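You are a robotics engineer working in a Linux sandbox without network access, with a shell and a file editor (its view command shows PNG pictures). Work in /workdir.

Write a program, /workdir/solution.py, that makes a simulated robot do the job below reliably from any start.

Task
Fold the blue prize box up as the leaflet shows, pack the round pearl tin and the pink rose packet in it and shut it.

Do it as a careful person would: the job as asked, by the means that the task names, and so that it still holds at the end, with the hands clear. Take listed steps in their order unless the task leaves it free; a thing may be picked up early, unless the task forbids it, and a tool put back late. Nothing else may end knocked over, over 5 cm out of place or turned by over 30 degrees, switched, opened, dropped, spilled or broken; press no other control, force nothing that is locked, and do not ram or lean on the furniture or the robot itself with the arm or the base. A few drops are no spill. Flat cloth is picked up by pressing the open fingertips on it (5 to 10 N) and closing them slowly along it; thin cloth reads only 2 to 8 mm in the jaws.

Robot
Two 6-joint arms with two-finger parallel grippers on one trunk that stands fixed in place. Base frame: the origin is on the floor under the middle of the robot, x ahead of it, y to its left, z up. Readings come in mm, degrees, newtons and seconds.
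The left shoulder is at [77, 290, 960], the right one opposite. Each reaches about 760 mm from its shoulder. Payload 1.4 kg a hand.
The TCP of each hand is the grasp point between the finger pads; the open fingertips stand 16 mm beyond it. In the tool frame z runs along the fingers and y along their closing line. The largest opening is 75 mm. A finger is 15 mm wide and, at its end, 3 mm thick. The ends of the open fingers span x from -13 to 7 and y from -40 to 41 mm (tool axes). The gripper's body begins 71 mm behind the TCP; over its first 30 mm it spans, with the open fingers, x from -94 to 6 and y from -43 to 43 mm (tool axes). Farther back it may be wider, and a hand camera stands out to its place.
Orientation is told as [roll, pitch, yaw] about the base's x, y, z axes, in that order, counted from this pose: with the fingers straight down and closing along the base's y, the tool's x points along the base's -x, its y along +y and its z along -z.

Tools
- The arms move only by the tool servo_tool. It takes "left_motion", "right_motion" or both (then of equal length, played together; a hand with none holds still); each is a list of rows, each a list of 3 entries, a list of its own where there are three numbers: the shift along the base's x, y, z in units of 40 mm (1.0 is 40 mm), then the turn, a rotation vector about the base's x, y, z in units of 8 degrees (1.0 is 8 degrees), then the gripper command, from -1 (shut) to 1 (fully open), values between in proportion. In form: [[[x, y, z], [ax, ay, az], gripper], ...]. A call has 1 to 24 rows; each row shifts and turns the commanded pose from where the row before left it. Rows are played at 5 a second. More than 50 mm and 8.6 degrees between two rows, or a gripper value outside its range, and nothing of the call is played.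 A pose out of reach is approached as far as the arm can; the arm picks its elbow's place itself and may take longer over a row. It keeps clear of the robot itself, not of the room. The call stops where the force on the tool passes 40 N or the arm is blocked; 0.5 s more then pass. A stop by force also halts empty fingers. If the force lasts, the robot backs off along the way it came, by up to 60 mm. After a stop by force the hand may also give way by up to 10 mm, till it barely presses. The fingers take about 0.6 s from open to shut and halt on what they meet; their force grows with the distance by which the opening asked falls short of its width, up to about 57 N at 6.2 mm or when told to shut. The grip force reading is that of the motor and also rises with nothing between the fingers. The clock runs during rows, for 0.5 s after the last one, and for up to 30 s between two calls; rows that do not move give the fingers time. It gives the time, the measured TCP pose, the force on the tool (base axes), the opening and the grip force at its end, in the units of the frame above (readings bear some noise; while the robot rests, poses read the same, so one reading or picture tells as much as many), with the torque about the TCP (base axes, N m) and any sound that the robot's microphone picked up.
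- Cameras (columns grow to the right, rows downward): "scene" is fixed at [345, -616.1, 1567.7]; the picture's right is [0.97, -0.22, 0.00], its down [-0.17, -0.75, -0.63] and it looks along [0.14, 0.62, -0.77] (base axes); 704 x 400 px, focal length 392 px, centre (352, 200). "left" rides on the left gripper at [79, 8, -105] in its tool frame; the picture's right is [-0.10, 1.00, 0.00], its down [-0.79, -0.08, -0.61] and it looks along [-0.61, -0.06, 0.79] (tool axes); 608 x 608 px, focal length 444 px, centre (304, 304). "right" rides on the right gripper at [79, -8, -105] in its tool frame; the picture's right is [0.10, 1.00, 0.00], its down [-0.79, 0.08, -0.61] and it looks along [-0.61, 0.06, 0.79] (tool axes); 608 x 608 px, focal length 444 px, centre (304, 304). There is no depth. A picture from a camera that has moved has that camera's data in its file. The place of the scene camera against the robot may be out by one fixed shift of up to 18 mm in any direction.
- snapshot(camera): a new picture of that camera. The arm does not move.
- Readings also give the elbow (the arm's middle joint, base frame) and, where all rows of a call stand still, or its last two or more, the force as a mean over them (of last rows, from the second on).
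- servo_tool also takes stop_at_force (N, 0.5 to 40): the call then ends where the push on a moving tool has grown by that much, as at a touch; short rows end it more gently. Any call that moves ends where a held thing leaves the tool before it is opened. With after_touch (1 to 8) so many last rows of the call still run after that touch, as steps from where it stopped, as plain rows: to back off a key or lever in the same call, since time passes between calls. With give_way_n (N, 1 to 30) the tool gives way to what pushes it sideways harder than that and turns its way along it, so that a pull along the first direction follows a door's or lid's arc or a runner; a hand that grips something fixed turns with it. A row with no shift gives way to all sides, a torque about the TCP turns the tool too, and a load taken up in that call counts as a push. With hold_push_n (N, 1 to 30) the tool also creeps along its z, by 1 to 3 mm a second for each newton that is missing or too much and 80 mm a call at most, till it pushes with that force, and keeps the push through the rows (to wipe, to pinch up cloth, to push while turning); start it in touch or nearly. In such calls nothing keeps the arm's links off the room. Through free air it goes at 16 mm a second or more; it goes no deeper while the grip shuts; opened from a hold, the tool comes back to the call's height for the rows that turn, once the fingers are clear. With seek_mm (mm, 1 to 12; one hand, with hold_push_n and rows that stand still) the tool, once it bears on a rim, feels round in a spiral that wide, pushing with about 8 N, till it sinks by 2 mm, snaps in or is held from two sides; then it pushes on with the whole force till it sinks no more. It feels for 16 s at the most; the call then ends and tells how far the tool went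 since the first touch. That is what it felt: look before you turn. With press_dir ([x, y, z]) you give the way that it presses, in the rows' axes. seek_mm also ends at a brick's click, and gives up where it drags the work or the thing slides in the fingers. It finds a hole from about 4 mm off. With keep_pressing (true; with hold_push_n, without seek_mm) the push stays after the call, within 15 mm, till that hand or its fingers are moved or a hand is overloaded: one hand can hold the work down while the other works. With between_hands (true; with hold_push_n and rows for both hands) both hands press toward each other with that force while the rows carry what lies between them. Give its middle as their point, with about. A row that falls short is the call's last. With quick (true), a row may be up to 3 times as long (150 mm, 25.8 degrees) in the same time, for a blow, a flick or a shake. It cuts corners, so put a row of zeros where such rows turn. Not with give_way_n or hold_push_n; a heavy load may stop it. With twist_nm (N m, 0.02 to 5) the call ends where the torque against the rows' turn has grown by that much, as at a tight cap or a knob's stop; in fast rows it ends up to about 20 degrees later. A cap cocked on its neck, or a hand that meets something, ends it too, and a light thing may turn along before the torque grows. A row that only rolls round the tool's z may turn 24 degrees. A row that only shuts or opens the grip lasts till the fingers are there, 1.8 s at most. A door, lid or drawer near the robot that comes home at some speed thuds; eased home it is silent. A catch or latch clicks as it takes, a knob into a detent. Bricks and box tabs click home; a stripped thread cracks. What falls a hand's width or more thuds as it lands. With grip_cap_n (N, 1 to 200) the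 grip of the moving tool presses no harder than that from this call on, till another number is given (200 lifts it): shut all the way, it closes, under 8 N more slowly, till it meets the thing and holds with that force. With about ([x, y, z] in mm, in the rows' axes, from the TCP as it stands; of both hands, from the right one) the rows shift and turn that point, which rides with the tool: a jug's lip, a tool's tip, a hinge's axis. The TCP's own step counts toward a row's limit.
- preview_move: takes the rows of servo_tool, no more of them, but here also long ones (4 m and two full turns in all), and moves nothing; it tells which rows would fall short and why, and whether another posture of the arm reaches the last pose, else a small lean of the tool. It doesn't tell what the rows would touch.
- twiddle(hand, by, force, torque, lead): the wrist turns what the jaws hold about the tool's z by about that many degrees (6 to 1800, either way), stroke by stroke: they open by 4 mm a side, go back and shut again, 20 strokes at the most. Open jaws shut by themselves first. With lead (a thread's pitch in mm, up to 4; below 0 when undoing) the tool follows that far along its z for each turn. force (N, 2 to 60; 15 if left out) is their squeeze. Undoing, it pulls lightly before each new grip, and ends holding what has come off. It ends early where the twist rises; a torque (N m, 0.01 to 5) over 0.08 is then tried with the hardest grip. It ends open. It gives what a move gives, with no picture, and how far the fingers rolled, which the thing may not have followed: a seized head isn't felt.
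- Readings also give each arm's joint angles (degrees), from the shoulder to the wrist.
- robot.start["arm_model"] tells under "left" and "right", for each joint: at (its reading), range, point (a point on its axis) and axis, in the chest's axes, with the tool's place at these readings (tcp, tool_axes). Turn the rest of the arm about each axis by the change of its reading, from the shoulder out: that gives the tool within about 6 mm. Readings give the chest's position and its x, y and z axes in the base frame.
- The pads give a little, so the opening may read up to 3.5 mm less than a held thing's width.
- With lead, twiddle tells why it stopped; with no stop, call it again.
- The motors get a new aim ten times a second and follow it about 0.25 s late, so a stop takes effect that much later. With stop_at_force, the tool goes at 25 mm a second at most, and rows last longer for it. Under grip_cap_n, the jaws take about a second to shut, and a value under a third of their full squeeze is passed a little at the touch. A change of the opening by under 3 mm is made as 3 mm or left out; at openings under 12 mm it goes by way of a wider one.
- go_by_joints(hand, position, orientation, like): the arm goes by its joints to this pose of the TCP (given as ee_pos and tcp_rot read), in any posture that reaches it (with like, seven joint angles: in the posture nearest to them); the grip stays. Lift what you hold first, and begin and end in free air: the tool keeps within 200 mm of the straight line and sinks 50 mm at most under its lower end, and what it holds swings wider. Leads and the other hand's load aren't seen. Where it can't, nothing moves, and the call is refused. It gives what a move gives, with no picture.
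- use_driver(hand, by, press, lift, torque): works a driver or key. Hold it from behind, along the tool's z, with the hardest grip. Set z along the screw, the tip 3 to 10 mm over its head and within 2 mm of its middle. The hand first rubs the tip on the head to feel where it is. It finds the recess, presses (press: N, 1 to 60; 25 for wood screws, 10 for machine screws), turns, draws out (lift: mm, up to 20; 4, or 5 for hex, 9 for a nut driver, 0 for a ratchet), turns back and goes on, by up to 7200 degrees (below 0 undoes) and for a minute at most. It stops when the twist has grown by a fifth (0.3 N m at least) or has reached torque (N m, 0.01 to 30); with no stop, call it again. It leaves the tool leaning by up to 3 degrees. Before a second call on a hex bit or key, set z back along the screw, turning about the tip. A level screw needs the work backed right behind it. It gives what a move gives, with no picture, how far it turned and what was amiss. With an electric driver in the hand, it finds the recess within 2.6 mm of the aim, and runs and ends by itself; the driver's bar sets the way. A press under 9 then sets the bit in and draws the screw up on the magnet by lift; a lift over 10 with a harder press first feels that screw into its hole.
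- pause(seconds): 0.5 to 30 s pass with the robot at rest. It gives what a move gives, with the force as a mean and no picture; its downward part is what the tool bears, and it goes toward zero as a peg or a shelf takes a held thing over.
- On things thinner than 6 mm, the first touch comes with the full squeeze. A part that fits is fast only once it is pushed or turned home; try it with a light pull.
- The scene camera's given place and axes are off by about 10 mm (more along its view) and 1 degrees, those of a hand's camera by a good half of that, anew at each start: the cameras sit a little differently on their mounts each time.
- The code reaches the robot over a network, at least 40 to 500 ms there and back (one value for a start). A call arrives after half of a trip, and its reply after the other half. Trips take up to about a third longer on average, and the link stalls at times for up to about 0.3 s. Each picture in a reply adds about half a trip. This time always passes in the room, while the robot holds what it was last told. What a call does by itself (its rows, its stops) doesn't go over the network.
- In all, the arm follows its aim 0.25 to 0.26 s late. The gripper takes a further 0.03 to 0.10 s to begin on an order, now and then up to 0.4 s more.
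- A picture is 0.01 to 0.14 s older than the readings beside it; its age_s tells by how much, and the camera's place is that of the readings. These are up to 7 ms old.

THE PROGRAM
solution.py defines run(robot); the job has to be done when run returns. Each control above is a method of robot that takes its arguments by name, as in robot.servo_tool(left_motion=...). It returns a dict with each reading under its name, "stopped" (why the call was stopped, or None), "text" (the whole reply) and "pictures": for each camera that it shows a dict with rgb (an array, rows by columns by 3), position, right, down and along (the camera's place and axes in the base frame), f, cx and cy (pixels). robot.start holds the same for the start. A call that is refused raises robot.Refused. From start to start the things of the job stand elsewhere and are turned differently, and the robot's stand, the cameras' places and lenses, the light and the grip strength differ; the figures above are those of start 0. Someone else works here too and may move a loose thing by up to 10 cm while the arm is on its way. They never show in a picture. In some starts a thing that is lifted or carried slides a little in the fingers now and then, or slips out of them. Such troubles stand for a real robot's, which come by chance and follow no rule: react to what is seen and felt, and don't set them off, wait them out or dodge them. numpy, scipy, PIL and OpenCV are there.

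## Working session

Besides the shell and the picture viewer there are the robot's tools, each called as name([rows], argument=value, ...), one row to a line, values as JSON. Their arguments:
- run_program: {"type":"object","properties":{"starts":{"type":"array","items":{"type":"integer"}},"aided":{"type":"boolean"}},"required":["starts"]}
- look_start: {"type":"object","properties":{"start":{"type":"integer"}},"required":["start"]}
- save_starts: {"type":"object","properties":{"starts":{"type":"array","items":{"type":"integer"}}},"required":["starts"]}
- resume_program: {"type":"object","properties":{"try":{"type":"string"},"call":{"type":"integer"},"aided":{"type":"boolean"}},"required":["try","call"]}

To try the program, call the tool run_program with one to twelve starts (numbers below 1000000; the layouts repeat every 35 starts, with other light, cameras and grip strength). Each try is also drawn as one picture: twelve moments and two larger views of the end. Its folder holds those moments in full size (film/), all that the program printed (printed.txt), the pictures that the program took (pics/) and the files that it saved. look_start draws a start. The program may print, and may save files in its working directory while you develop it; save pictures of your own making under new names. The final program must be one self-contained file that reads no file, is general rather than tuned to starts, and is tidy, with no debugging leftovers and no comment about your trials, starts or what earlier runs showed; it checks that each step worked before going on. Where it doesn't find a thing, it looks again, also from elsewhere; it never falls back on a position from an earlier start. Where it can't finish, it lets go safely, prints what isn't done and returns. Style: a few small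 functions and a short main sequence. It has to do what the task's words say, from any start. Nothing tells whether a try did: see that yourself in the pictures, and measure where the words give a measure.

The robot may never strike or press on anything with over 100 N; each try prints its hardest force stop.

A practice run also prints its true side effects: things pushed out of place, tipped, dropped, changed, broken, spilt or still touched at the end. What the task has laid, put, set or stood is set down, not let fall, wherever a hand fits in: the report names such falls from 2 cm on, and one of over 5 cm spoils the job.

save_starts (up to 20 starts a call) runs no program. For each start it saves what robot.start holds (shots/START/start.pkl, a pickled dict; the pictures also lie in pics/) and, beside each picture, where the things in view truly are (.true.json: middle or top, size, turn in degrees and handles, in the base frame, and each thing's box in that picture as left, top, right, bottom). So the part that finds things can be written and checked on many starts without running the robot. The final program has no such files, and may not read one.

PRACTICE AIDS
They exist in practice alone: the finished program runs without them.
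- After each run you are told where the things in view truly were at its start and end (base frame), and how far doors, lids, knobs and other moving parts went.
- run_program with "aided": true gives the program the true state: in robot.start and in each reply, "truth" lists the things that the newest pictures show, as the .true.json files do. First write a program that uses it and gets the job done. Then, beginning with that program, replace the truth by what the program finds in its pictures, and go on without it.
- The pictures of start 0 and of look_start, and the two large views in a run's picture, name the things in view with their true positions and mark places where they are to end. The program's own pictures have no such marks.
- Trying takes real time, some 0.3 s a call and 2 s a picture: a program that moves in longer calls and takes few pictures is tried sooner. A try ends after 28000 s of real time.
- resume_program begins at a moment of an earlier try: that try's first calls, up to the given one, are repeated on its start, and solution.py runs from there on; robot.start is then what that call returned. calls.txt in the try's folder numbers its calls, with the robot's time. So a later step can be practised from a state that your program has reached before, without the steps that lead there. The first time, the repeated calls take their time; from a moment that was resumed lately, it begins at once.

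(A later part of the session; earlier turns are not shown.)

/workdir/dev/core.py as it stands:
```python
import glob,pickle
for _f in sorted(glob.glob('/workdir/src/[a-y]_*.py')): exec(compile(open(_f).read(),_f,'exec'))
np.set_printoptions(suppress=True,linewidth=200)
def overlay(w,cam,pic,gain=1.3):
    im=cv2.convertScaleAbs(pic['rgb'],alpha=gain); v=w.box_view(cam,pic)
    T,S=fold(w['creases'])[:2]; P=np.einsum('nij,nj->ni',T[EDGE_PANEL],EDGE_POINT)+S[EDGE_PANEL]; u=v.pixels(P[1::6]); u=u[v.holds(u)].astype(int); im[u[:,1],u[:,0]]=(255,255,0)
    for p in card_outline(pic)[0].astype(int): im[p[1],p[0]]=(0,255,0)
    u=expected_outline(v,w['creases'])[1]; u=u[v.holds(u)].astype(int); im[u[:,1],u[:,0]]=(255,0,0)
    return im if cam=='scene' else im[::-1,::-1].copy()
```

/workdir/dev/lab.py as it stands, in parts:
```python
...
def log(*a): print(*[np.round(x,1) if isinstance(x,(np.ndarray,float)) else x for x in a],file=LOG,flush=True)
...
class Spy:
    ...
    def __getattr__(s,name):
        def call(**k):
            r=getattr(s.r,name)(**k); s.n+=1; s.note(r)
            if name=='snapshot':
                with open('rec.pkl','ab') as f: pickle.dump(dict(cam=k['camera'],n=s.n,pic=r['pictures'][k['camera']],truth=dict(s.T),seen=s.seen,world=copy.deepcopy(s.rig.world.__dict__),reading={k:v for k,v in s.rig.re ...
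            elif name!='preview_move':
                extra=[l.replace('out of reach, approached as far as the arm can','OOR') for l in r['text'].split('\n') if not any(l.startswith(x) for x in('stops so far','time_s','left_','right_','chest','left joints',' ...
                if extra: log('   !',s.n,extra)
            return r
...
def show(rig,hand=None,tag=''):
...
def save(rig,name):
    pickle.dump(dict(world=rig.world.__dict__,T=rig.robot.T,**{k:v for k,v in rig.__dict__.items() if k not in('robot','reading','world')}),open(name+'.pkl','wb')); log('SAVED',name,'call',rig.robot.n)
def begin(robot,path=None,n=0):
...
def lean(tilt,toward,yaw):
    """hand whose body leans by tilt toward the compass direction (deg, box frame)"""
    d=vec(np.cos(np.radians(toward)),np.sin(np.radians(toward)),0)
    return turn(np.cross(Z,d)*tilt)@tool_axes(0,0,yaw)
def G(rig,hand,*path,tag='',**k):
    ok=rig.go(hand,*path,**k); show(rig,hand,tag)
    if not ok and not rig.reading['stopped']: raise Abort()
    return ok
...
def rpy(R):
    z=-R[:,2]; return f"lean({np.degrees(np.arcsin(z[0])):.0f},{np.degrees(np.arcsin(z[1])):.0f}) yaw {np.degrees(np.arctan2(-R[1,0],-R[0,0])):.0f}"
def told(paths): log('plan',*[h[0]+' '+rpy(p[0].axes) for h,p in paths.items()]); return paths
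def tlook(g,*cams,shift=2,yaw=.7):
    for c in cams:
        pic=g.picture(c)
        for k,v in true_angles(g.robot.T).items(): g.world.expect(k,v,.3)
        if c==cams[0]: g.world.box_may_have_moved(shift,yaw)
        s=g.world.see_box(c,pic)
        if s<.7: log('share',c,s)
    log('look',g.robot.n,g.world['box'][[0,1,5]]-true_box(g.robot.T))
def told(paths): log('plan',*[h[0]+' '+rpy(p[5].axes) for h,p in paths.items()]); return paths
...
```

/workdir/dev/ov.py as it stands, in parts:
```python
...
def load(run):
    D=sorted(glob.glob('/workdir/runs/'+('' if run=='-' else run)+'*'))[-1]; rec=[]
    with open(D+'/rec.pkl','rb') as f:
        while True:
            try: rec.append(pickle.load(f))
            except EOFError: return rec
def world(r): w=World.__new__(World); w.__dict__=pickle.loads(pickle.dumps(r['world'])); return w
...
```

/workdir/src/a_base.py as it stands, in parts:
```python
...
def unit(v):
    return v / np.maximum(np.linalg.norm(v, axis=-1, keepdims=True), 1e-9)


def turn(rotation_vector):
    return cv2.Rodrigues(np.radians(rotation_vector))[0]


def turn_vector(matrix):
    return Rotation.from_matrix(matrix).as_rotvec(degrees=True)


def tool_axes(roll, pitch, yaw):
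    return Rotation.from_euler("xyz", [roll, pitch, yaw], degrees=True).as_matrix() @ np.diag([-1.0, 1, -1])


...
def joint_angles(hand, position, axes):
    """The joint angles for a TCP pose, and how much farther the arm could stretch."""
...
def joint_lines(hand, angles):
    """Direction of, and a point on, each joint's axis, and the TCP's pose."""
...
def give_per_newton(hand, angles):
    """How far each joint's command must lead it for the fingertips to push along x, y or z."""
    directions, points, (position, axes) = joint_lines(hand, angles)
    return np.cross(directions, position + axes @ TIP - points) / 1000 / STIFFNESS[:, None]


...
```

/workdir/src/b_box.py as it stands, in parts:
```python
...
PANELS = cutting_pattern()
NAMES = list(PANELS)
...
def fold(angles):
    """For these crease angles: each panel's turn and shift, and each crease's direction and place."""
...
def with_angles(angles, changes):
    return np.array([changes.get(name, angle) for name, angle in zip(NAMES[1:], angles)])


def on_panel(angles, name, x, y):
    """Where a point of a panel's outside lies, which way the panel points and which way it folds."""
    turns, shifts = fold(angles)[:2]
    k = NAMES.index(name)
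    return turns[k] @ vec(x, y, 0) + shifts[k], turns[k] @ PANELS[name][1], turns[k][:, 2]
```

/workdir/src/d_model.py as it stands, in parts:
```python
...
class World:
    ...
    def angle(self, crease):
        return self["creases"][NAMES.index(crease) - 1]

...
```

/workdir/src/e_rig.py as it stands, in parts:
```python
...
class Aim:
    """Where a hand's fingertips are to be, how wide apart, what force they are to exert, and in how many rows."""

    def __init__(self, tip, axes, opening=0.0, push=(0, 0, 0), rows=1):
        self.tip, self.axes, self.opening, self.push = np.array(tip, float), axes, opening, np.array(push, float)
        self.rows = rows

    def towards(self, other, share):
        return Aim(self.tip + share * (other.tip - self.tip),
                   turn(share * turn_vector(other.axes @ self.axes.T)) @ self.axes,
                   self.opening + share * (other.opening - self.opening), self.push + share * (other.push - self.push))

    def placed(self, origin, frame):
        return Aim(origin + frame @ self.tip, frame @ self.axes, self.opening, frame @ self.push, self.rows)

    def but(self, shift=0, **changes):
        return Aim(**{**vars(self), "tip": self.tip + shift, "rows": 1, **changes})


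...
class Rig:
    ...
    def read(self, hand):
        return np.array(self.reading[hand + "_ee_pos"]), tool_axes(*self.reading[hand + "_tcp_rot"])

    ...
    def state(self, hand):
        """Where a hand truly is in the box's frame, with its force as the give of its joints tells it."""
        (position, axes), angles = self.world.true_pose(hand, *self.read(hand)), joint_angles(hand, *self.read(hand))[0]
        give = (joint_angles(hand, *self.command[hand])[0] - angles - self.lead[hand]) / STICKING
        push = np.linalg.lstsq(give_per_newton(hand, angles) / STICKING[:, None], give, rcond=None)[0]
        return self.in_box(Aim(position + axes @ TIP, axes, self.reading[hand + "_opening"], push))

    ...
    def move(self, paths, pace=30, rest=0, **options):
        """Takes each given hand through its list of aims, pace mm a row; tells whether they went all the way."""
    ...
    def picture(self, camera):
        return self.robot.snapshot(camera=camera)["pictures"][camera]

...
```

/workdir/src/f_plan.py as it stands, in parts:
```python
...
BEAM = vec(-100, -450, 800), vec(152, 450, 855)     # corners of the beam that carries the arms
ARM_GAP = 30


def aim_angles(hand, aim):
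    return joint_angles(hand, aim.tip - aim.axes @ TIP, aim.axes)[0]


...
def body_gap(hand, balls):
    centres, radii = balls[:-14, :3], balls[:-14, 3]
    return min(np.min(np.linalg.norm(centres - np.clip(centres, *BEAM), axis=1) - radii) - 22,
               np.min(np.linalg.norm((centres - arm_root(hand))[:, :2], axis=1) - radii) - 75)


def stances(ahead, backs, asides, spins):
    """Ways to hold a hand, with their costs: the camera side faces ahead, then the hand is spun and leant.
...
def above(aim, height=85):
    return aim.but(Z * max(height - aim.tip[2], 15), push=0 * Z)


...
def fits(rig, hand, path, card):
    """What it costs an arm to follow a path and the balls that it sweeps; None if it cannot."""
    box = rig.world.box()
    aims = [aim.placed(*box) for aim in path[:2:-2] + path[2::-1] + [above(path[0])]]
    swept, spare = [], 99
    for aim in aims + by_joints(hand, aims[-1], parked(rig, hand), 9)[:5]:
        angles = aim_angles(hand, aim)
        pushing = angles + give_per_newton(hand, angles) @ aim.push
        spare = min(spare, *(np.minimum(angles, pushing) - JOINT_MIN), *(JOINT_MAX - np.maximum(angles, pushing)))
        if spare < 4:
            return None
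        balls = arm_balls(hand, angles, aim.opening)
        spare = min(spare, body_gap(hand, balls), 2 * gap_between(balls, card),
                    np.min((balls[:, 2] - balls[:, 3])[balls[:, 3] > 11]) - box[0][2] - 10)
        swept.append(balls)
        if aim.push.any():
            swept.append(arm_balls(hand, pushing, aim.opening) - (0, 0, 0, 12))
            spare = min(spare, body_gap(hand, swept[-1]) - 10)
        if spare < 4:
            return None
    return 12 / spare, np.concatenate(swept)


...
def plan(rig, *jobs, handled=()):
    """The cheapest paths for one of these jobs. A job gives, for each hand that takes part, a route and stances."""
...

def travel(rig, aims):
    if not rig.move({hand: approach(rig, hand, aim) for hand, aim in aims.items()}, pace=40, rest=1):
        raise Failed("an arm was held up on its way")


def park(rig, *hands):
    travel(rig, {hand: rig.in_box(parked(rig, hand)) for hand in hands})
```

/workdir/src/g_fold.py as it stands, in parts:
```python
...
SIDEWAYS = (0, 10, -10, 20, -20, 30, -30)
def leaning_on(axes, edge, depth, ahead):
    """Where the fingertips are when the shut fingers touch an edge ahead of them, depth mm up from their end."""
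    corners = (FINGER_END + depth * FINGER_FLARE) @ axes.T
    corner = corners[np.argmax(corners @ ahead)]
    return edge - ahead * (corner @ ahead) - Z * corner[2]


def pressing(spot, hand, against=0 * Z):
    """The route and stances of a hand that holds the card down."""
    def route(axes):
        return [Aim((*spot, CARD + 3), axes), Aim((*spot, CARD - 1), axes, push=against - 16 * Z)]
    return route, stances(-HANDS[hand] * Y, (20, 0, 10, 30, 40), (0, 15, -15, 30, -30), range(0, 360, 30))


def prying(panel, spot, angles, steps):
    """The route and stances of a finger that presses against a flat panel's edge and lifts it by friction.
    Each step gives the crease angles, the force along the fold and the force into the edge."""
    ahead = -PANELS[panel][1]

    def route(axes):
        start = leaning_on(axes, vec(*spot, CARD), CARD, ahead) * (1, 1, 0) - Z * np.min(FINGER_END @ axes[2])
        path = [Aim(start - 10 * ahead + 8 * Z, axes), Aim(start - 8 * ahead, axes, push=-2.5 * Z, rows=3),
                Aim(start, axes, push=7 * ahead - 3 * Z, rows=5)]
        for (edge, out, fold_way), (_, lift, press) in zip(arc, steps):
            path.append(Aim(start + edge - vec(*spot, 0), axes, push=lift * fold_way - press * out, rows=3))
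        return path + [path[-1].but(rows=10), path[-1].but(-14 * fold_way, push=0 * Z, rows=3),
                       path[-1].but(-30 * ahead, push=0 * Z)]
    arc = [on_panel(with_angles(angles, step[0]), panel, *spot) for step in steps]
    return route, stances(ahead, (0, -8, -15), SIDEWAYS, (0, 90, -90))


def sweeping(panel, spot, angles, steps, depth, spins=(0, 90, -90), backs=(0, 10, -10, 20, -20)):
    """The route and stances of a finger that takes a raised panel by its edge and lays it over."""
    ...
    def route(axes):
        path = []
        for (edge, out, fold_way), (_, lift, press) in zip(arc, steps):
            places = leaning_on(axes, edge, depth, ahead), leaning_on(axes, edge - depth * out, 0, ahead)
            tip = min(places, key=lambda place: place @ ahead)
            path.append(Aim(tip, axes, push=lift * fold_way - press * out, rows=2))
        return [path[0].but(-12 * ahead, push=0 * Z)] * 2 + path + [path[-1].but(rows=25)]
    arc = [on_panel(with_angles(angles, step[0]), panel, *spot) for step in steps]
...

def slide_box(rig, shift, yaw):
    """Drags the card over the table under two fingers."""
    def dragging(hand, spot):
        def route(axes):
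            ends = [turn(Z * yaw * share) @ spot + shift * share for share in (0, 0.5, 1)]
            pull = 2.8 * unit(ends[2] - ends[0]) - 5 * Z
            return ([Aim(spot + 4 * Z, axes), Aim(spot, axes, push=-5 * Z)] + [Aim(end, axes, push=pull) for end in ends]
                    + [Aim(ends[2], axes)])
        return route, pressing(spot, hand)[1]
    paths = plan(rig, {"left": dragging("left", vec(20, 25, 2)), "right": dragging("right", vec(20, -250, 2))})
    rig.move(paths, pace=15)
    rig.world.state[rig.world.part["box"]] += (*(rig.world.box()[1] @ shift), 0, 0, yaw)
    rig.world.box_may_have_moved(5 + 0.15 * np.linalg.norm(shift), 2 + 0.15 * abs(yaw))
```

```bash
cd /workdir; python3 - <<'E'
p='src/e_rig.py'; s=open(p).read()
s=s.replace('''what force they are to exert, and in how many rows."""

    def __init__(self, tip, axes, opening=0.0, push=(0, 0, 0), rows=1):''','''what force they are to exert, and in how many rows.
    Along way, the force is adjusted until they get there."""

    def __init__(self, tip, axes, opening=0.0, push=(0, 0, 0), rows=1, way=None):''')
s=s.replace("        self.rows = rows\n","        self.rows, self.way = rows, way\n")
s=s.replace('"rows": 1, **changes','"rows": 1, "way": None, **changes')
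open(p,'w').write(s)

p='src/f_plan.py'; s=open(p).read()
s=s.replace('''def travel(rig, aims):''','''def follow(rig, paths):
    """Plays a plan. Where a finger slips off or is held up, the hands are lifted and the answer is False."""
    lead = max(paths, key=lambda hand: sum(aim.way is not None for aim in paths[hand]))
    first, extra = 0, 0.0
    for k, aim in enumerate(paths[lead]):
        if aim.way is None and k + 1 < len(paths[lead]):
            continue
        way = 0 * Z if aim.way is None else aim.way
        for _ in range(5):
            stage = {hand: path[first:k + 1] for hand, path in paths.items()}
            stage[lead][-1] = aim.but(push=aim.push + extra * way, rows=aim.rows if first < k or not _ else 2)
            moved, first = rig.move(stage, pace=40), k
            miss = aim.tip - rig.state(lead).tip
            DEBUG(rig, lead, '%d x%.1f lag%.0f' % (k - 3, extra, miss @ way))
            extra = np.clip(extra + 0.1 * miss @ way, -aim.push @ way, 4)
            if not moved or miss @ way < 7 or np.linalg.norm(miss) > 30:
                break
        if not moved or np.linalg.norm(miss) > 30:
            lift_off(rig, *paths)
            return False
        first = k + 1
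    return True


def lift_off(rig, *hands):
    here = {hand: rig.state(hand).but(push=0 * Z, opening=rig.aim[hand].opening) for hand in hands}
    rig.move({hand: [aim, above(aim)] for hand, aim in here.items()})


def travel(rig, aims):''')
open(p,'w').write(s)

p='src/g_fold.py'; s=open(p).read()
s=s.replace("push=lift * fold_way - press * out, rows=3))","push=lift * fold_way - press * out, rows=3, way=fold_way))")
s=s.replace("push=lift * fold_way - press * out, rows=2))","push=lift * fold_way - press * out, rows=2, way=fold_way))")
s=s.replace("path[-1].but(rows=10), path[-1].but(-14","path[-1].but(rows=8, way=fold_way), path[-1].but(-14")
s=s.replace("[path[-1].but(rows=25)]","[path[-1].but(rows=25, way=fold_way)]")
s=s.replace("stances(ahead, (0, -8, -15), SIDEWAYS, (0, 90, -90))","stances(ahead, (0, 8), SIDEWAYS, (0, 90, -90))")
open(p,'w').write(s)
p='dev/core.py'; s=open(p).read()
s=s.replace("import glob,pickle\n","import glob,pickle\nHOOK=[]\ndef DEBUG(*a):\n    for f in HOOK: f(*a)\n")
open(p,'w').write(s)
E
echo "HOOK.append(show)" >> dev/lab.py
cat > solution.py <<'E'
import sys; sys.path.insert(0,'/workdir/dev')
from lab import *
def side_jobs(g,where,make,against):
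    flip=1 if where=='far' else -1
    return [{w:make(where+' side',(flip*139.4,40*HANDS[w])),h:pressing((10*flip,25*HANDS[h]),h,against*flip*X)} for w,h in(('left','right'),('right','left'))]
@guarded
def run(robot):
    g=begin(robot,'/workdir/runs/021_start15/a.pkl',20); w=g.world
    for a in g.aim.values(): a.rows=1; a.way=None
    for where in('far','near'):
        n=where+' side'
        st=[({n:a},T,N) for a,T,N in((4,1,10.5),(14,4,10.5),(26,4,9),(40,3.5,7),(54,3.2,5))]
        P=told(plan(g,*side_jobs(g,where,lambda p,s:prying(p,s,w['creases'],st),5),handled=[n]))
        follow(g,P); tlook(g,'left','right')
        a0=w.angle(n)
        if a0<15: continue
        st=[({n:a},T,N) for a,T,N in[(a0+5,.5,4),(50,2.5,3),(70,3,1),(90,3,0),(110,3,0),(130,3,0),(145,3,0),(155,3,0)]]
        P=told(plan(g,*side_jobs(g,where,lambda p,s:sweeping(p,s,w['creases'],st,13),2),handled=[n]))
        follow(g,P); tlook(g,'left','right')
    save(g,'a')
E
```

```text
(no output)
```

resume_program(try="021_start15", call=20, aided=true)

```text
start 15: the program ran to its end; ended at 81 s after 19 calls; force stops 0; side effects: none; picture: runs/027_start15/film.png
truly, at the start (base frame, mm): blue prize box middle [461.0, -76.0, 751.0], turned -175.0 degrees; round pearl tin middle [360.0, 229.0, 760.0], turned 10.0 degrees; blue prize box inside top [461.0, -78.0, 753.0], turned -175.0 degrees; pink rose packet middle [588.0, -475.0, 760.0], turned -86.0 degrees; blue prize box right back ear middle [355.0, -191.0, 751.0], turned to 0.0 degrees (shut 90.0, open 0.0); blue prize box right front ear middle [337.0, 21.0, 751.0], turned to -0.0 degrees (shut 90.0, open 0.0); blue prize box right lid wing middle [375.0, -294.0, 751.0], turned to 0.0 degrees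 (shut 90.0, open 0.0); blue prize box right side middle [346.0, -86.0, 751.0], turned to 0.0 degrees (shut 90.0, open 0.0); blue prize box back wall middle [470.0, -181.0, 751.0], turned to -0.0 degrees (shut 90.0, open 0.0); blue prize box lid middle [479.0, -281.0, 751.0], turned to 0.0 degrees (shut 90.0, open 0.0); blue prize box wall top middle [449.0, 57.0, 751.0], turned to -0.0 degrees (shut 90.0, open 0.0); blue prize box inner wall middle [447.0, 84.0, 751.0], turned to 0.0 degrees (shut 90.0, open 0.0); blue prize box front wall middle [452.0, 30.0, 751.0], turned to -0.0 degrees (shut 90.0, open 0.0); blue prize box lid flap middle [488.0, -377.0, 751.0], turned to 0.0 degrees (shut 90.0, open 0.0); blue prize box left back ear middle [585.0, -170.0, 751.0], turned to 0.0 degrees (shut 90.0, open 0.0); blue prize box left lid wing middle [585.0, -275.0, 751.0], turned to 0.0 degrees (shut 90.0, open 0.0)
truly, at the end (base frame, mm): blue prize box middle [421.0, -26.0, 751.0], turned -172.0 degrees; round pearl tin middle [360.0, 229.0, 760.0], turned 10.0 degrees; blue prize box inside top [422.0, -28.0, 753.0], turned -172.0 degrees; pink rose packet middle [588.0, -475.0, 760.0], turned -86.0 degrees; blue prize box right side middle [307.0, -43.0, 752.0], turned to 0.0 degrees (shut 90.0, open 0.0); blue prize box front wall middle [406.0, 79.0, 752.0], turned to 0.1 degrees (shut 90.0, open 0.0); blue prize box right back ear middle [322.0, -147.0, 752.0], turned to 0.2 degrees (shut 90.0, open 0.0); blue prize box wall top middle [402.0, 106.0, 752.0], turned to 0.0 degrees (shut 90.0, open 0.0); blue prize box back wall middle [437.0, -131.0, 751.0], turned to -0.0 degrees (shut 90.0, open 0.0); blue prize box right front ear middle [292.0, 64.0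, 752.0], turned to 0.0 degrees (shut 90.0, open 0.0); blue prize box inner wall middle [398.0, 132.0, 752.0], turned to 0.0 degrees (shut 90.0, open 0.0); blue prize box left side middle [536.0, -9.0, 752.0], turned to 0.1 degrees (shut 90.0, open 0.0); blue prize box left front ear middle [520.0, 97.0, 752.0], turned to 0.1 degrees (shut 90.0, open 0.0); blue prize box right lid wing middle [347.0, -248.0, 752.0], turned to 0.2 degrees (shut 90.0, open 0.0); blue prize box lid middle [451.0, -230.0, 751.0], turned to -0.0 degrees (shut 90.0, open 0.0); blue prize box left lid wing middle [556.0, -218.0, 752.0], turned to 0.2 degrees (shut 90.0, open 0.0)
truly, parts that move: blue prize box right back ear turns from 90 (shut) to 0 (open) degrees: 0 at the start, 0 to 0.3 on the way, 0.2 at the end; blue prize box right front ear turns from 90 (shut) to 0 (open) degrees: -0 at the start, -0 to -0 on the way, 0 at the end; blue prize box right lid wing turns from 90 (shut) to 0 (open) degrees: 0 at the start, 0 to 0.2 on the way, 0.2 at the end; blue prize box right side turns from 90 (shut) to 0 (open) degrees: 0 at the start, 0 to 11.4 on the way, 0 at the end; blue prize box back wall turns from 90 (shut) to 0 (open) degrees: -0 at the start, -0 to 0.2 on the way, -0 at the end; blue prize box lid turns from 90 (shut) to 0 (open) degrees: 0 at the start, -0.2 to 0 on the way, -0 at the end; blue prize box wall top turns from 90 (shut) to 0 (open) degrees: -0 at the start, -0 to -0 on the way, 0 at the end; blue prize box inner wall turns from 90 (shut) to 0 (open) degrees: 0 at the start, 0 to 0 on the way, 0 at the end
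```

```bash
bash /workdir/dev/L
```

```text
plan l lean(-0,30) yaw 90 r lean(-0,-20) yaw -28
23 4 x0.0 lag0 l [136.8 38.3 5.2] err [-5.3 -1.7 -0.4] push [-9.6 -0.1 -0.2] box [426 -26 2] FS=2
24 5 x0.0 lag2 l [133.3 39.8 10.3] err [-7.8 -0.2 -3.6] push [-10.3 -0.1 0.9] box [425 -26 3] FS=8
25 6 x0.2 lag6 l [127.5 44.4 11.9] err [-10.4 4.4 -11.4] push [-9.4 -0.2 0.8] box [421 -27 5] FS=9
26 7 x0.7 lag10 l [124.3 47.6 14. ] err [ -7.5 7.6 -19.4] push [-8.3 0. 1.1] box [419 -27 7] FS=11
27 7 x1.7 lag9 l [123.6 47.6 14.9] err [ -8.2 7.6 -18.4] push [-8.9 -0. 1.8] box [419 -27 7] FS=13
28 7 x2.6 lag-29 l [74.7 27.5 23. ] err [-57.1 -12.5 -10.3] push [-1.1 1.5 1.8] box [419 -27 7] 
look 31 [-6.5 4.7 -0.3]
plan r lean(-0,-10) yaw 90 l lean(-0,30) yaw -27
34 4 x0.0 lag4 r [-137.6 -42.5 -0.4] err [ 4.5 -2.5 -4.5] push [8.8 0.5 4.1] box [419 -27 7] 
35 5 x0.4 lag-3 r [-132.4 -45. 13.1] err [ 8.6 -5. 0.7] push [9.6 1. 2.5] box [421 -26 8] NS=11
36 6 x0.1 lag-49 r [-70.7 -20.2 43.6] err [67.2 19.8 21.7] push [ 1. -0.6 0.7] box [422 -26 8] 
look 39 [-8.8 3.3 0.6]
SAVED a call 39
```

```bash
cd /workdir; python3 - <<'E'
p='src/b_box.py'; s=open(p).read()
a=s.index('def on_panel')
s=s[:a]+'''def on_panel(angles, name, spot, flat="floor"):
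    """Where a spot on a panel's outside is, which way the panel points and which way it folds,
    while the panel named flat lies on the table."""
    turns, shifts = fold(angles)[:2]
    k, base = NAMES.index(name), NAMES.index(flat)
    place = turns[k] @ vec(*spot, 0) + shifts[k] - shifts[base]
    return np.array([place, turns[k] @ PANELS[name][1], turns[k][:, 2]]) @ turns[base]


'''
open(p,'w').write(s)
p='src/g_fold.py'; s=open(p).read()
a=s.index('def prying('); b=s.index('def slide_box')
s=s[:a]+'''def edge_arc(world, panel, spot, steps, flat="floor"):
    """The places of a panel's edge as it is folded, each with the way it goes and the force that takes it there.
    A step gives the crease angles, the force along the fold and the force into the edge."""
    arc = []
    for shape, lift, press in steps:
        edge, out, fold_way = on_panel(with_angles(world["creases"], shape), panel, spot, flat)
        arc.append((edge, out, fold_way, lift * fold_way - press * out))
    return arc


def sweeping(arc, dwell, backs=(0, 10, 20, -10), depth=13):
    """The route and stances of a finger that takes a panel by its edge along an arc and dwells at the end.
    An edge that lies on the table is lifted by friction alone."""
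    ahead = -unit(arc[0][1] * (1, 1, 0))
    bearing = -3 * Z * (arc[0][0][2] < depth)
    depth = np.clip(arc[0][0][2], 0, depth)

    def route(axes):
        path = []
        for edge, out, fold_way, push in arc:
            places = leaning_on(axes, edge, depth, ahead), leaning_on(axes, edge - depth * out, 0, ahead)
            path.append(Aim(min(places, key=lambda place: place @ ahead), axes, push=push, rows=3, way=fold_way))
        seat, end = path[0], path[-1]
        path[:1] = [seat.but(8 * Z - 12 * ahead, push=0 * Z), seat.but(-9 * ahead, push=bearing, rows=2),
                    seat.but(push=seat.push + bearing, rows=4)]
        return path + [end.but(rows=dwell, way=end.way), end.but(-15 * end.way, push=0 * Z, rows=3),
                       end.but(25 * out - 15 * end.way, push=0 * Z)]
    return route, stances(ahead, backs, SIDEWAYS, (0, 90, -90))


'''+s[b:]
open(p,'w').write(s)
E
cat > solution.py <<'E'
import sys; sys.path.insert(0,'/workdir/dev')
from lab import *
ROLES=(('left','right'),('right','left'))
ENDS={'far':1,'near':-1}
def tilt(g,where):
    flip=ENDS[where]; n=where+' side'; o=('near' if flip>0 else 'far')+' side'; w=g.world; a0=w.angle(n); b=w.angle(o)
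    st=[({n:a0},0,6)]+[({n:a,o:b+e},T,6) for a,e,T in((a0+3,1,.5),(14,4,1.3),(24,4,1.3),(33,4,1.2))]
    return plan(g,*[{k:sweeping(edge_arc(w,o,(-flip*139.4,10*HANDS[k]),st,n),10,(0,8)),h:pressing((106*flip,10*HANDS[h]),h,-2.5*flip*X)} for k,h in ROLES],handled=[n,o])
def sweep(g,where):
    flip=ENDS[where]; n=where+' side'; w=g.world; a0=w.angle(n)
    st=[({n:a},T,N) for a,T,N in[(a0,0,5),(32,3,6),(50,3.3,4),(70,3,2),(90,3,0),(110,3,0),(130,3,0),(145,3,0),(155,3,0)]]
    return plan(g,*[{k:sweeping(edge_arc(w,n,(flip*139.4,35*HANDS[k]),st),25),h:pressing((10*flip,25*HANDS[h]),h,2.5*flip*X)} for k,h in ROLES],handled=[n])
@guarded
def run(robot):
    g=begin(robot,'/workdir/runs/021_start15/a.pkl',20); w=g.world
    for a in g.aim.values(): a.rows=1; a.way=None
    for f in(tilt,sweep):
        for where in ENDS:
            if not follow(g,told(f(g,where))): raise Abort
            park(g,*HANDS); tlook(g,'left','right')
    save(g,'a')
E
```

```text
(no output)
```

resume_program(try="021_start15", call=20, aided=true)

```text
start 15: the program ran to its end; ended at 53 s after 9 calls; force stops 0; side effects: none; picture: runs/028_start15/film.png
truly, at the start (base frame, mm): blue prize box middle [461.0, -76.0, 751.0], turned -175.0 degrees; round pearl tin middle [360.0, 229.0, 760.0], turned 10.0 degrees; blue prize box inside top [461.0, -78.0, 753.0], turned -175.0 degrees; pink rose packet middle [588.0, -475.0, 760.0], turned -86.0 degrees; blue prize box right back ear middle [355.0, -191.0, 751.0], turned to 0.0 degrees (shut 90.0, open 0.0); blue prize box right front ear middle [337.0, 21.0, 751.0], turned to -0.0 degrees (shut 90.0, open 0.0); blue prize box right lid wing middle [375.0, -294.0, 751.0], turned to 0.0 degrees (shut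 90.0, open 0.0); blue prize box right side middle [346.0, -86.0, 751.0], turned to 0.0 degrees (shut 90.0, open 0.0); blue prize box back wall middle [470.0, -181.0, 751.0], turned to -0.0 degrees (shut 90.0, open 0.0); blue prize box lid middle [479.0, -281.0, 751.0], turned to 0.0 degrees (shut 90.0, open 0.0); blue prize box wall top middle [449.0, 57.0, 751.0], turned to -0.0 degrees (shut 90.0, open 0.0); blue prize box inner wall middle [447.0, 84.0, 751.0], turned to 0.0 degrees (shut 90.0, open 0.0); blue prize box front wall middle [452.0, 30.0, 751.0], turned to -0.0 degrees (shut 90.0, open 0.0); blue prize box lid flap middle [488.0, -377.0, 751.0], turned to 0.0 degrees (shut 90.0, open 0.0); blue prize box left back ear middle [585.0, -170.0, 751.0], turned to 0.0 degrees (shut 90.0, open 0.0); blue prize box left lid wing middle [585.0, -275.0, 751.0], turned to 0.0 degrees (shut 90.0, open 0.0)
truly, at the end (base frame, mm): blue prize box middle [427.0, -26.0, 751.0], turned -178.0 degrees; round pearl tin middle [360.0, 229.0, 760.0], turned 10.0 degrees; blue prize box inside top [427.0, -27.0, 753.0], turned -178.0 degrees; pink rose packet middle [588.0, -475.0, 760.0], turned -86.0 degrees; blue prize box left side middle [543.0, -22.0, 752.0], turned to 0.0 degrees (shut 90.0, open 0.0); blue prize box right side middle [312.0, -30.0, 752.0], turned to 0.2 degrees (shut 90.0, open 0.0); blue prize box left front ear middle [539.0, 86.0, 752.0], turned to 0.0 degrees (shut 90.0, open 0.0); blue prize box front wall middle [423.0, 80.0, 752.0], turned to 0.0 degrees (shut 90.0, open 0.0); blue prize box right front ear middle [308.0, 77.0, 752.0], turned to 0.0 degrees (shut 90.0, open 0.0); blue prize box left back ear middle [546.0, -127.0, 752.0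], turned to 0.2 degrees (shut 90.0, open 0.0); blue prize box wall top middle [422.0, 107.0, 752.0], turned to 0.0 degrees (shut 90.0, open 0.0); blue prize box back wall middle [431.0, -131.0, 752.0], turned to 0.0 degrees (shut 90.0, open 0.0); blue prize box inner wall middle [421.0, 134.0, 752.0], turned to 0.0 degrees (shut 90.0, open 0.0); blue prize box left lid wing middle [540.0, -231.0, 752.0], turned to 0.2 degrees (shut 90.0, open 0.0); blue prize box lid middle [435.0, -232.0, 752.0], turned to -0.0 degrees (shut 90.0, open 0.0); box leaflet middle [748.0, -184.0, 883.0], turned -99.0 degrees
truly, parts that move: blue prize box right back ear turns from 90 (shut) to 0 (open) degrees: 0 at the start, 0 to 0.3 on the way, 0.2 at the end; blue prize box right front ear turns from 90 (shut) to 0 (open) degrees: -0 at the start, -0 to -0 on the way, 0 at the end; blue prize box right lid wing turns from 90 (shut) to 0 (open) degrees: 0 at the start, 0 to 0.2 on the way, 0.2 at the end; blue prize box right side turns from 90 (shut) to 0 (open) degrees: 0 at the start, 0 to 0.2 on the way, 0.2 at the end; blue prize box back wall turns from 90 (shut) to 0 (open) degrees: -0 at the start, -0 to -0 on the way, 0 at the end; blue prize box lid turns from 90 (shut) to 0 (open) degrees: 0 at the start, 0 to 0 on the way, -0 at the end; blue prize box wall top turns from 90 (shut) to 0 (open) degrees: -0 at the start, -0 to -0 on the way, 0 at the end; blue prize box inner wall turns from 90 (shut) to 0 (open) degrees: 0 at the start, 0 to 0 on the way, 0 at the end
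```

```bash
bash /workdir/dev/L
```

```text
plan r lean(-0,-10) yaw 90 l lean(-15,29) yaw 8
 ! 28 ['stopped in row 24 (left hand): the arm was blocked (hand on something outside); the commanded pose is now the measured one']
28 4 x0.0 lag16 r [-149.6 -13. -2.1] err [0. 0. 0.] push [0. 0. 0.] box [427 -26 2] 
ABORT 
```

```bash
cd /workdir/dev; cat > t2.py <<'E'
from core import *
for run in('024','026','027'):
    f=open(glob.glob(f'/workdir/runs/{run}*')[0]+'/moves.pkl','rb'); L=[]
    while True:
        try: r=pickle.load(f)
        except EOFError: break
        for h in HANDS:
            p,R=np.array(r['reading'][h+'_ee_pos']),tool_axes(*r['reading'][h+'_tcp_rot'])
            L.append((np.linalg.norm(r['cmd'][h][0]-p),np.linalg.norm(turn_vector(r['cmd'][h][1]@R.T)),np.abs(joint_angles(h,*r['cmd'][h])[0]-joint_angles(h,p,R)[0]).max()))
    print(run,np.max(L,axis=0).round())
def lean2(a,b,yaw):
    z=vec(np.sin(np.radians(a)),np.sin(np.radians(b)),0); return turn(unit(np.cross(Z,z))*np.degrees(np.arcsin(np.linalg.norm(z))))@tool_axes(0,0,yaw)
for a,b,yaw in((-15,29,8),(0,20,0),(0,0,0),(-15,0,0),(0,20,-60),(-15,15,-30)):
  for F in((-2.5,0,-16),(0,0,-16),(0,0,-12)):
    A=Aim((533,-12,752),lean2(a,b,yaw)); q=aim_angles('left',A); dq=give_per_newton('left',q)@vec(*F); print(a,b,yaw,F,np.linalg.norm(joint_lines('left',q+dq)[2][0]-joint_lines('left',q)[2][0]).round(),dq.round())
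E
python3 t2.py; grep -v '^left_\|^right_' ../runs/028_start15/calls.txt | tail -9 | cut -c1-200
```

```text
024 [101.  17.   8.]
026 [94. 16. 11.]
027 [106.  19.  12.]
-15 29 8 (-2.5, 0, -16) 126.0 [ 1.  7.  4. 10.  6. -2.]
-15 29 8 (0, 0, -16) 113.0 [ 0.  6.  4.  7.  7. -2.]
-15 29 8 (0, 0, -12) 85.0 [ 0.  5.  3.  5.  5. -2.]
0 20 0 (-2.5, 0, -16) 88.0 [ 1.  6.  3.  3.  6. -1.]
0 20 0 (0, 0, -16) 80.0 [ 0.  6.  3. -0.  7. -1.]
0 20 0 (0, 0, -12) 60.0 [ 0.  4.  2. -0.  5. -1.]
0 0 0 (-2.5, 0, -16) 66.0 [ 0.  6.  3. -0.  1. -0.]
0 0 0 (0, 0, -16) 60.0 [ 0.  5.  2. -4.  2. -0.]
0 0 0 (0, 0, -12) 45.0 [ 0.  4.  2. -3.  2. -0.]
-15 0 0 (-2.5, 0, -16) 92.0 [ 1.  6.  3.  5. -2.  0.]
-15 0 0 (0, 0, -16) 81.0 [ 0.  6.  3.  2. -0.  0.]
-15 0 0 (0, 0, -12) 61.0 [ 0.  5.  2.  1. -0.  0.]
0 20 -60 (-2.5, 0, -16) 86.0 [ 1.  6.  3.  4.  2. -0.]
0 20 -60 (0, 0, -16) 76.0 [ 0.  6.  3.  1.  3. -1.]
0 20 -60 (0, 0, -12) 57.0 [ 0.  4.  2.  0.  2. -1.]
-15 15 -30 (-2.5, 0, -16) 110.0 [ 1.  7.  4.  8.  0. -0.]
-15 15 -30 (0, 0, -16) 96.0 [ 0.  6.  3.  4.  1. -0.]
-15 15 -30 (0, 0, -12) 72.0 [ 0.  5.  3.  3.  1. -0.]
21 43.5 s preview_move
22 43.8 s preview_move
23 44.1 s preview_move
24 44.5 s preview_move
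25 44.8 s preview_move
26 45.1 s preview_move
27 45.4 s preview_move
28 51.5 s servo_tool
29 53.0 s servo_tool
```

```bash
cd /workdir; python3 - <<'E'
p='src/f_plan.py'; s=open(p).read()
s=s.replace('''            spare = min(spare, body_gap(hand, swept[-1]) - 10)
''','''            lead = np.linalg.norm(joint_lines(hand, pushing)[2][0] + aim.axes @ TIP - aim.tip)
            spare = min(spare, body_gap(hand, swept[-1]) - 10, (MOST_LEAD - lead) / 2)
''')
s=s.replace("ARM_GAP = 30\n","ARM_GAP = 30\nMOST_LEAD = 100     # the robot calls an arm blocked when its command leads it by much more\n")
open(p,'w').write(s)
p='src/g_fold.py'; s=open(p).read()
s=s.replace("against - 16 * Z","against - 12 * Z")
open(p,'w').write(s)
p='dev/lab.py'; s=open(p).read()
s=s.replace("            elif name!='preview_move':","            elif name=='preview_move':\n                if 'every row' not in r['text']: log('   ?',r['text'].split('short:')[-1][:110].replace('\\n',' '))\n            else:")
open(p,'w').write(s)
E
```

```text
(no output)
```

resume_program(try="021_start15", call=20, aided=true)

```text
start 15: the program ran to its end; ended at 54 s after 4 calls; force stops 0; side effects: none; picture: runs/029_start15/film.png
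truly, at the start (base frame, mm): blue prize box middle [461.0, -76.0, 751.0], turned -175.0 degrees; round pearl tin middle [360.0, 229.0, 760.0], turned 10.0 degrees; blue prize box inside top [461.0, -78.0, 753.0], turned -175.0 degrees; pink rose packet middle [588.0, -475.0, 760.0], turned -86.0 degrees; blue prize box right back ear middle [355.0, -191.0, 751.0], turned to 0.0 degrees (shut 90.0, open 0.0); blue prize box right front ear middle [337.0, 21.0, 751.0], turned to -0.0 degrees (shut 90.0, open 0.0); blue prize box right lid wing middle [375.0, -294.0, 751.0], turned to 0.0 degrees (shut 90.0, open 0.0); blue prize box right side middle [346.0, -86.0, 751.0], turned to 0.0 degrees (shut 90.0, open 0.0); blue prize box back wall middle [470.0, -181.0, 751.0], turned to -0.0 degrees (shut 90.0, open 0.0); blue prize box lid middle [479.0, -281.0, 751.0], turned to 0.0 degrees (shut 90.0, open 0.0); blue prize box wall top middle [449.0, 57.0, 751.0], turned to -0.0 degrees (shut 90.0, open 0.0); blue prize box inner wall middle [447.0, 84.0, 751.0], turned to 0.0 degrees (shut 90.0, open 0.0); blue prize box front wall middle [452.0, 30.0, 751.0], turned to -0.0 degrees (shut 90.0, open 0.0); blue prize box lid flap middle [488.0, -377.0, 751.0], turned to 0.0 degrees (shut 90.0, open 0.0); blue prize box left back ear middle [585.0, -170.0, 751.0], turned to 0.0 degrees (shut 90.0, open 0.0); blue prize box left lid wing middle [585.0, -275.0, 751.0], turned to 0.0 degrees (shut 90.0, open 0.0)
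truly, at the end (base frame, mm): blue prize box middle [427.0, -26.0, 751.0], turned -178.0 degrees; round pearl tin middle [360.0, 229.0, 760.0], turned 10.0 degrees; blue prize box inside top [427.0, -27.0, 753.0], turned -178.0 degrees; pink rose packet middle [588.0, -475.0, 760.0], turned -86.0 degrees; blue prize box right side middle [312.0, -30.0, 752.0], turned to 0.3 degrees (shut 90.0, open 0.0); blue prize box left side middle [543.0, -21.0, 751.0], turned to -0.0 degrees (shut 90.0, open 0.0); blue prize box left front ear middle [539.0, 86.0, 752.0], turned to 0.0 degrees (shut 90.0, open 0.0); blue prize box right front ear middle [308.0, 77.0, 752.0], turned to 0.0 degrees (shut 90.0, open 0.0); blue prize box left back ear middle [547.0, -126.0, 752.0], turned to 0.5 degrees (shut 90.0, open 0.0); blue prize box front wall middle [423.0, 80.0, 752.0], turned to 0.0 degrees (shut 90.0, open 0.0); blue prize box wall top middle [422.0, 107.0, 752.0], turned to 0.0 degrees (shut 90.0, open 0.0); blue prize box back wall middle [431.0, -131.0, 751.0], turned to 0.0 degrees (shut 90.0, open 0.0); blue prize box inner wall middle [421.0, 134.0, 752.0], turned to 0.0 degrees (shut 90.0, open 0.0); blue prize box left lid wing middle [541.0, -231.0, 752.0], turned to 0.2 degrees (shut 90.0, open 0.0); blue prize box lid middle [435.0, -232.0, 751.0], turned to -0.0 degrees (shut 90.0, open 0.0); box leaflet middle [748.0, -184.0, 883.0], turned -99.0 degrees
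truly, parts that move: blue prize box right back ear turns from 90 (shut) to 0 (open) degrees: 0 at the start, 0 to 0.3 on the way, 0.2 at the end; blue prize box right front ear turns from 90 (shut) to 0 (open) degrees: -0 at the start, -0 to -0 on the way, 0 at the end; blue prize box right lid wing turns from 90 (shut) to 0 (open) degrees: 0 at the start, 0 to 0.2 on the way, 0.2 at the end; blue prize box right side turns from 90 (shut) to 0 (open) degrees: 0 at the start, 0 to 0.3 on the way, 0.3 at the end; blue prize box back wall turns from 90 (shut) to 0 (open) degrees: -0 at the start, -0 to -0 on the way, 0 at the end; blue prize box lid turns from 90 (shut) to 0 (open) degrees: 0 at the start, 0 to 0 on the way, -0 at the end; blue prize box wall top turns from 90 (shut) to 0 (open) degrees: -0 at the start, -0 to -0 on the way, 0 at the end; blue prize box inner wall turns from 90 (shut) to 0 (open) degrees: 0 at the start, 0 to 0 on the way, 0 at the end
```

```bash
bash /workdir/dev/L
```

```text
plan r lean(-0,-10) yaw 90 l lean(-0,20) yaw 58
23 4 x0.0 lag-10 r [-112.4 -1.1 21.9] err [29.1 8.9 8.2] push [ 2.6 0.2 -0.2] box [427 -26 2] 
ABORT 
```

```bash
cd /workdir; cat > solution.py <<'E'
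import sys; sys.path.insert(0,'/workdir/dev')
from lab import *
@guarded
def run(robot):
    g=begin(robot,'/workdir/runs/021_start15/a.pkl',20); w=g.world
    for a in g.aim.values(): a.rows=1; a.way=None
    n,o='far side','near side'; RL=lean(20,90,58)
    travel(g,{'left':Aim((106,10,60),RL)}); g.go('left',Aim((106,10,5),RL),Aim((106,10,2),RL,push=(-2.5,0,-12)))
    arc=edge_arc(w,o,(-139.4,-10),[({n:0},0,6),({n:3,o:1},.5,6),({n:8,o:2},1,6)],n)
    for R,fine in((lean(10,-90,90),1),(lean(10,-90,90),0),(lean(0,-90,90),0),(lean(10,180,90),1),(lean(10,180,90),0)):
        P=sweeping(arc,5)[0](R); log(rpy(R))
        travel(g,{'right':above(P[0],40)})
        if fine:
            for a in P[:2]+[P[1].towards(P[2],.5),P[2],P[2].towards(P[3],.3),P[2].towards(P[3],.6),P[3]]: G(g,'right',a)
        else: G(g,'right',*P[:3]); G(g,'right',P[3])
        G(g,'right',P[4]); g.picture('right'); g.go('right',P[3],P[0],above(P[0],40))
E
```

```text
(no output)
```

resume_program(try="021_start15", call=20, aided=true)

```text
start 15: the program ran to its end; ended at 79 s after 23 calls; force stops 0; side effects: prize box left side is still touched; picture: runs/030_start15/film.png
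truly, at the start (base frame, mm): blue prize box middle [461.0, -76.0, 751.0], turned -175.0 degrees; round pearl tin middle [360.0, 229.0, 760.0], turned 10.0 degrees; blue prize box inside top [461.0, -78.0, 753.0], turned -175.0 degrees; pink rose packet middle [588.0, -475.0, 760.0], turned -86.0 degrees; blue prize box right back ear middle [355.0, -191.0, 751.0], turned to 0.0 degrees (shut 90.0, open 0.0); blue prize box right front ear middle [337.0, 21.0, 751.0], turned to -0.0 degrees (shut 90.0, open 0.0); blue prize box right lid wing middle [375.0, -294.0, 751.0], turned to 0.0 degrees (shut 90.0, open 0.0); blue prize box right side middle [346.0, -86.0, 751.0], turned to 0.0 degrees (shut 90.0, open 0.0); blue prize box back wall middle [470.0, -181.0, 751.0], turned to -0.0 degrees (shut 90.0, open 0.0); blue prize box lid middle [479.0, -281.0, 751.0], turned to 0.0 degrees (shut 90.0, open 0.0); blue prize box wall top middle [449.0, 57.0, 751.0], turned to -0.0 degrees (shut 90.0, open 0.0); blue prize box inner wall middle [447.0, 84.0, 751.0], turned to 0.0 degrees (shut 90.0, open 0.0); blue prize box front wall middle [452.0, 30.0, 751.0], turned to -0.0 degrees (shut 90.0, open 0.0); blue prize box lid flap middle [488.0, -377.0, 751.0], turned to 0.0 degrees (shut 90.0, open 0.0); blue prize box left back ear middle [585.0, -170.0, 751.0], turned to 0.0 degrees (shut 90.0, open 0.0); blue prize box left lid wing middle [585.0, -275.0, 751.0], turned to 0.0 degrees (shut 90.0, open 0.0)
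truly, at the end (base frame, mm): blue prize box middle [428.0, -26.0, 751.0], turned -178.0 degrees; round pearl tin middle [360.0, 229.0, 760.0], turned 10.0 degrees; blue prize box inside top [428.0, -28.0, 753.0], turned -178.0 degrees; pink rose packet middle [588.0, -475.0, 760.0], turned -86.0 degrees; blue prize box left side middle [543.0, -21.0, 751.0], turned to -0.0 degrees (shut 90.0, open 0.0); blue prize box right side middle [312.0, -31.0, 752.0], turned to 0.4 degrees (shut 90.0, open 0.0); blue prize box left front ear middle [538.0, 86.0, 752.0], turned to 0.0 degrees (shut 90.0, open 0.0); blue prize box left back ear middle [547.0, -126.0, 752.0], turned to 0.4 degrees (shut 90.0, open 0.0); blue prize box front wall middle [423.0, 80.0, 752.0], turned to 0.0 degrees (shut 90.0, open 0.0); blue prize box wall top middle [422.0, 107.0, 752.0], turned to 0.0 degrees (shut 90.0, open 0.0); blue prize box back wall middle [432.0, -132.0, 752.0], turned to 0.0 degrees (shut 90.0, open 0.0); blue prize box inner wall middle [421.0, 134.0, 752.0], turned to 0.0 degrees (shut 90.0, open 0.0); blue prize box left lid wing middle [542.0, -231.0, 752.0], turned to 0.2 degrees (shut 90.0, open 0.0); blue prize box lid middle [436.0, -232.0, 752.0], turned to -0.0 degrees (shut 90.0, open 0.0); box leaflet middle [748.0, -184.0, 883.0], turned -99.0 degrees; blue prize box lid flap middle [440.0, -328.0, 752.0], turned to 0.2 degrees (shut 90.0, open 0.0)
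truly, parts that move: blue prize box right back ear turns from 90 (shut) to 0 (open) degrees: 0 at the start, 0 to 0.3 on the way, 0.2 at the end; blue prize box right front ear turns from 90 (shut) to 0 (open) degrees: -0 at the start, -0 to -0 on the way, 0 at the end; blue prize box right lid wing turns from 90 (shut) to 0 (open) degrees: 0 at the start, 0 to 0.2 on the way, 0.2 at the end; blue prize box right side turns from 90 (shut) to 0 (open) degrees: 0 at the start, 0 to 0.4 on the way, 0.4 at the end; blue prize box back wall turns from 90 (shut) to 0 (open) degrees: -0 at the start, -0 to -0 on the way, 0 at the end; blue prize box lid turns from 90 (shut) to 0 (open) degrees: 0 at the start, 0 to 0 on the way, -0 at the end; blue prize box wall top turns from 90 (shut) to 0 (open) degrees: -0 at the start, -0 to -0 on the way, 0 at the end; blue prize box inner wall turns from 90 (shut) to 0 (open) degrees: 0 at the start, 0 to 0 on the way, 0 at the end
```

```bash
bash /workdir/dev/L | sed 's/err \[[^]]*\]//; s/box \[427 -26 2\]//'
```

```text
lean(0,-10) yaw 90
24 r [-157.3 -11.9 7.1]  push [ 0.3 -0.1 -0.5]  
25 r [-157.3 -15.5 -6.5]  push [0.2 0. 0.3]  
26 r [-142.1 -12.5 -4.7]  push [ 1.5 -0.1 0.5]  
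27 r [-141.1 -12.6 -4.2]  push [ 5.3 0.1 -0.9]  
28 r [-140.5 -12.9 -3.1]  push [5. 0.1 2.1]  
29 r [-140. -13.3 -0.6]  push [4.8 0.2 3.7]  
30 r [-115.3 -2.6 18.3]  push [ 2.2 -0. -0.2]  
31 r [-98.6 4.8 43.4]  push [ 0.3 -0.6 0.6]  
lean(0,-10) yaw 90
35 r [-141. -12.2 -5. ]  push [ 5.2 0.5 -1.2]  
36 r [-115.4 -3.7 17.1]  push [2.6 0.3 1. ] box [428 -26 2] 
37 r [-99. 4.6 43.3]  push [ 0.4 -0.5 0.5] box [428 -26 2] 
lean(-0,-0) yaw 90
41 r [-140.4 -8.5 -3.4]  push [ 5.4 -0. -1.8]  
42 r [-122. -6.7 15.4]  push [ 2.8 0.3 -0.2] box [428 -26 2] 
 ! 43 ['right hand OOR: row 1 (row 1: the arm would meet the other arm; short by 4.0 mm and 0.0 degrees)']
43 r [-105.9 -0. 22.9]  push [0. 0. 0.] box [428 -26 2] 
ABORT 
```

```bash
cd /workdir; cat > dev/steps.py <<'E'
from lab import *
ROLES=(('left','right'),('right','left'))
ENDS={'near':-1,'far':1}
def tilt(g,where):
    flip=ENDS[where]; n=where+' side'; o=('near' if flip>0 else 'far')+' side'; w=g.world; a0=w.angle(n); b=w.angle(o)
    st=[({n:a0},0,6)]+[({n:a,o:b+e},T,6) for a,e,T in((a0+3,1,.5),(14,4,1.3),(24,4,1.3),(33,4,1.2))]
    return plan(g,*[{k:sweeping(edge_arc(w,o,(-flip*139.4,15*HANDS[k]),st,n),10,(0,8)),h:pressing((106*flip,15*HANDS[h]),h,-2.5*flip*X)} for k,h in ROLES],handled=[n,o])
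def sweep(g,where):
    flip=ENDS[where]; n=where+' side'; w=g.world; a0=w.angle(n)
    st=[({n:a},T,N) for a,T,N in[(a0,0,5),(32,3,6),(50,3.3,4),(70,3,2),(90,3,0),(110,3,0),(130,3,0),(145,3,0),(155,3,0)]]
    return plan(g,*[{k:sweeping(edge_arc(w,n,(flip*139.4,35*HANDS[k]),st),25),h:pressing((10*flip,25*HANDS[h]),h,2.5*flip*X)} for k,h in ROLES],handled=[n])
def do(g,P):
    ok=follow(g,told(P)); park(g,*HANDS); tlook(g,'left','right'); show(g)
    if not ok: raise Abort
E
cat > solution.py <<'E'
import sys; sys.path.insert(0,'/workdir/dev')
from steps import *
@guarded
def run(robot):
    g=begin(robot,'/workdir/runs/021_start15/a.pkl',20); w=g.world
    for a in g.aim.values(): a.rows=1; a.way=None
    for f in(tilt,sweep):
        for where in ENDS: do(g,f(g,where))
        save(g,f.__name__)
E
```

```text
(no output)
```

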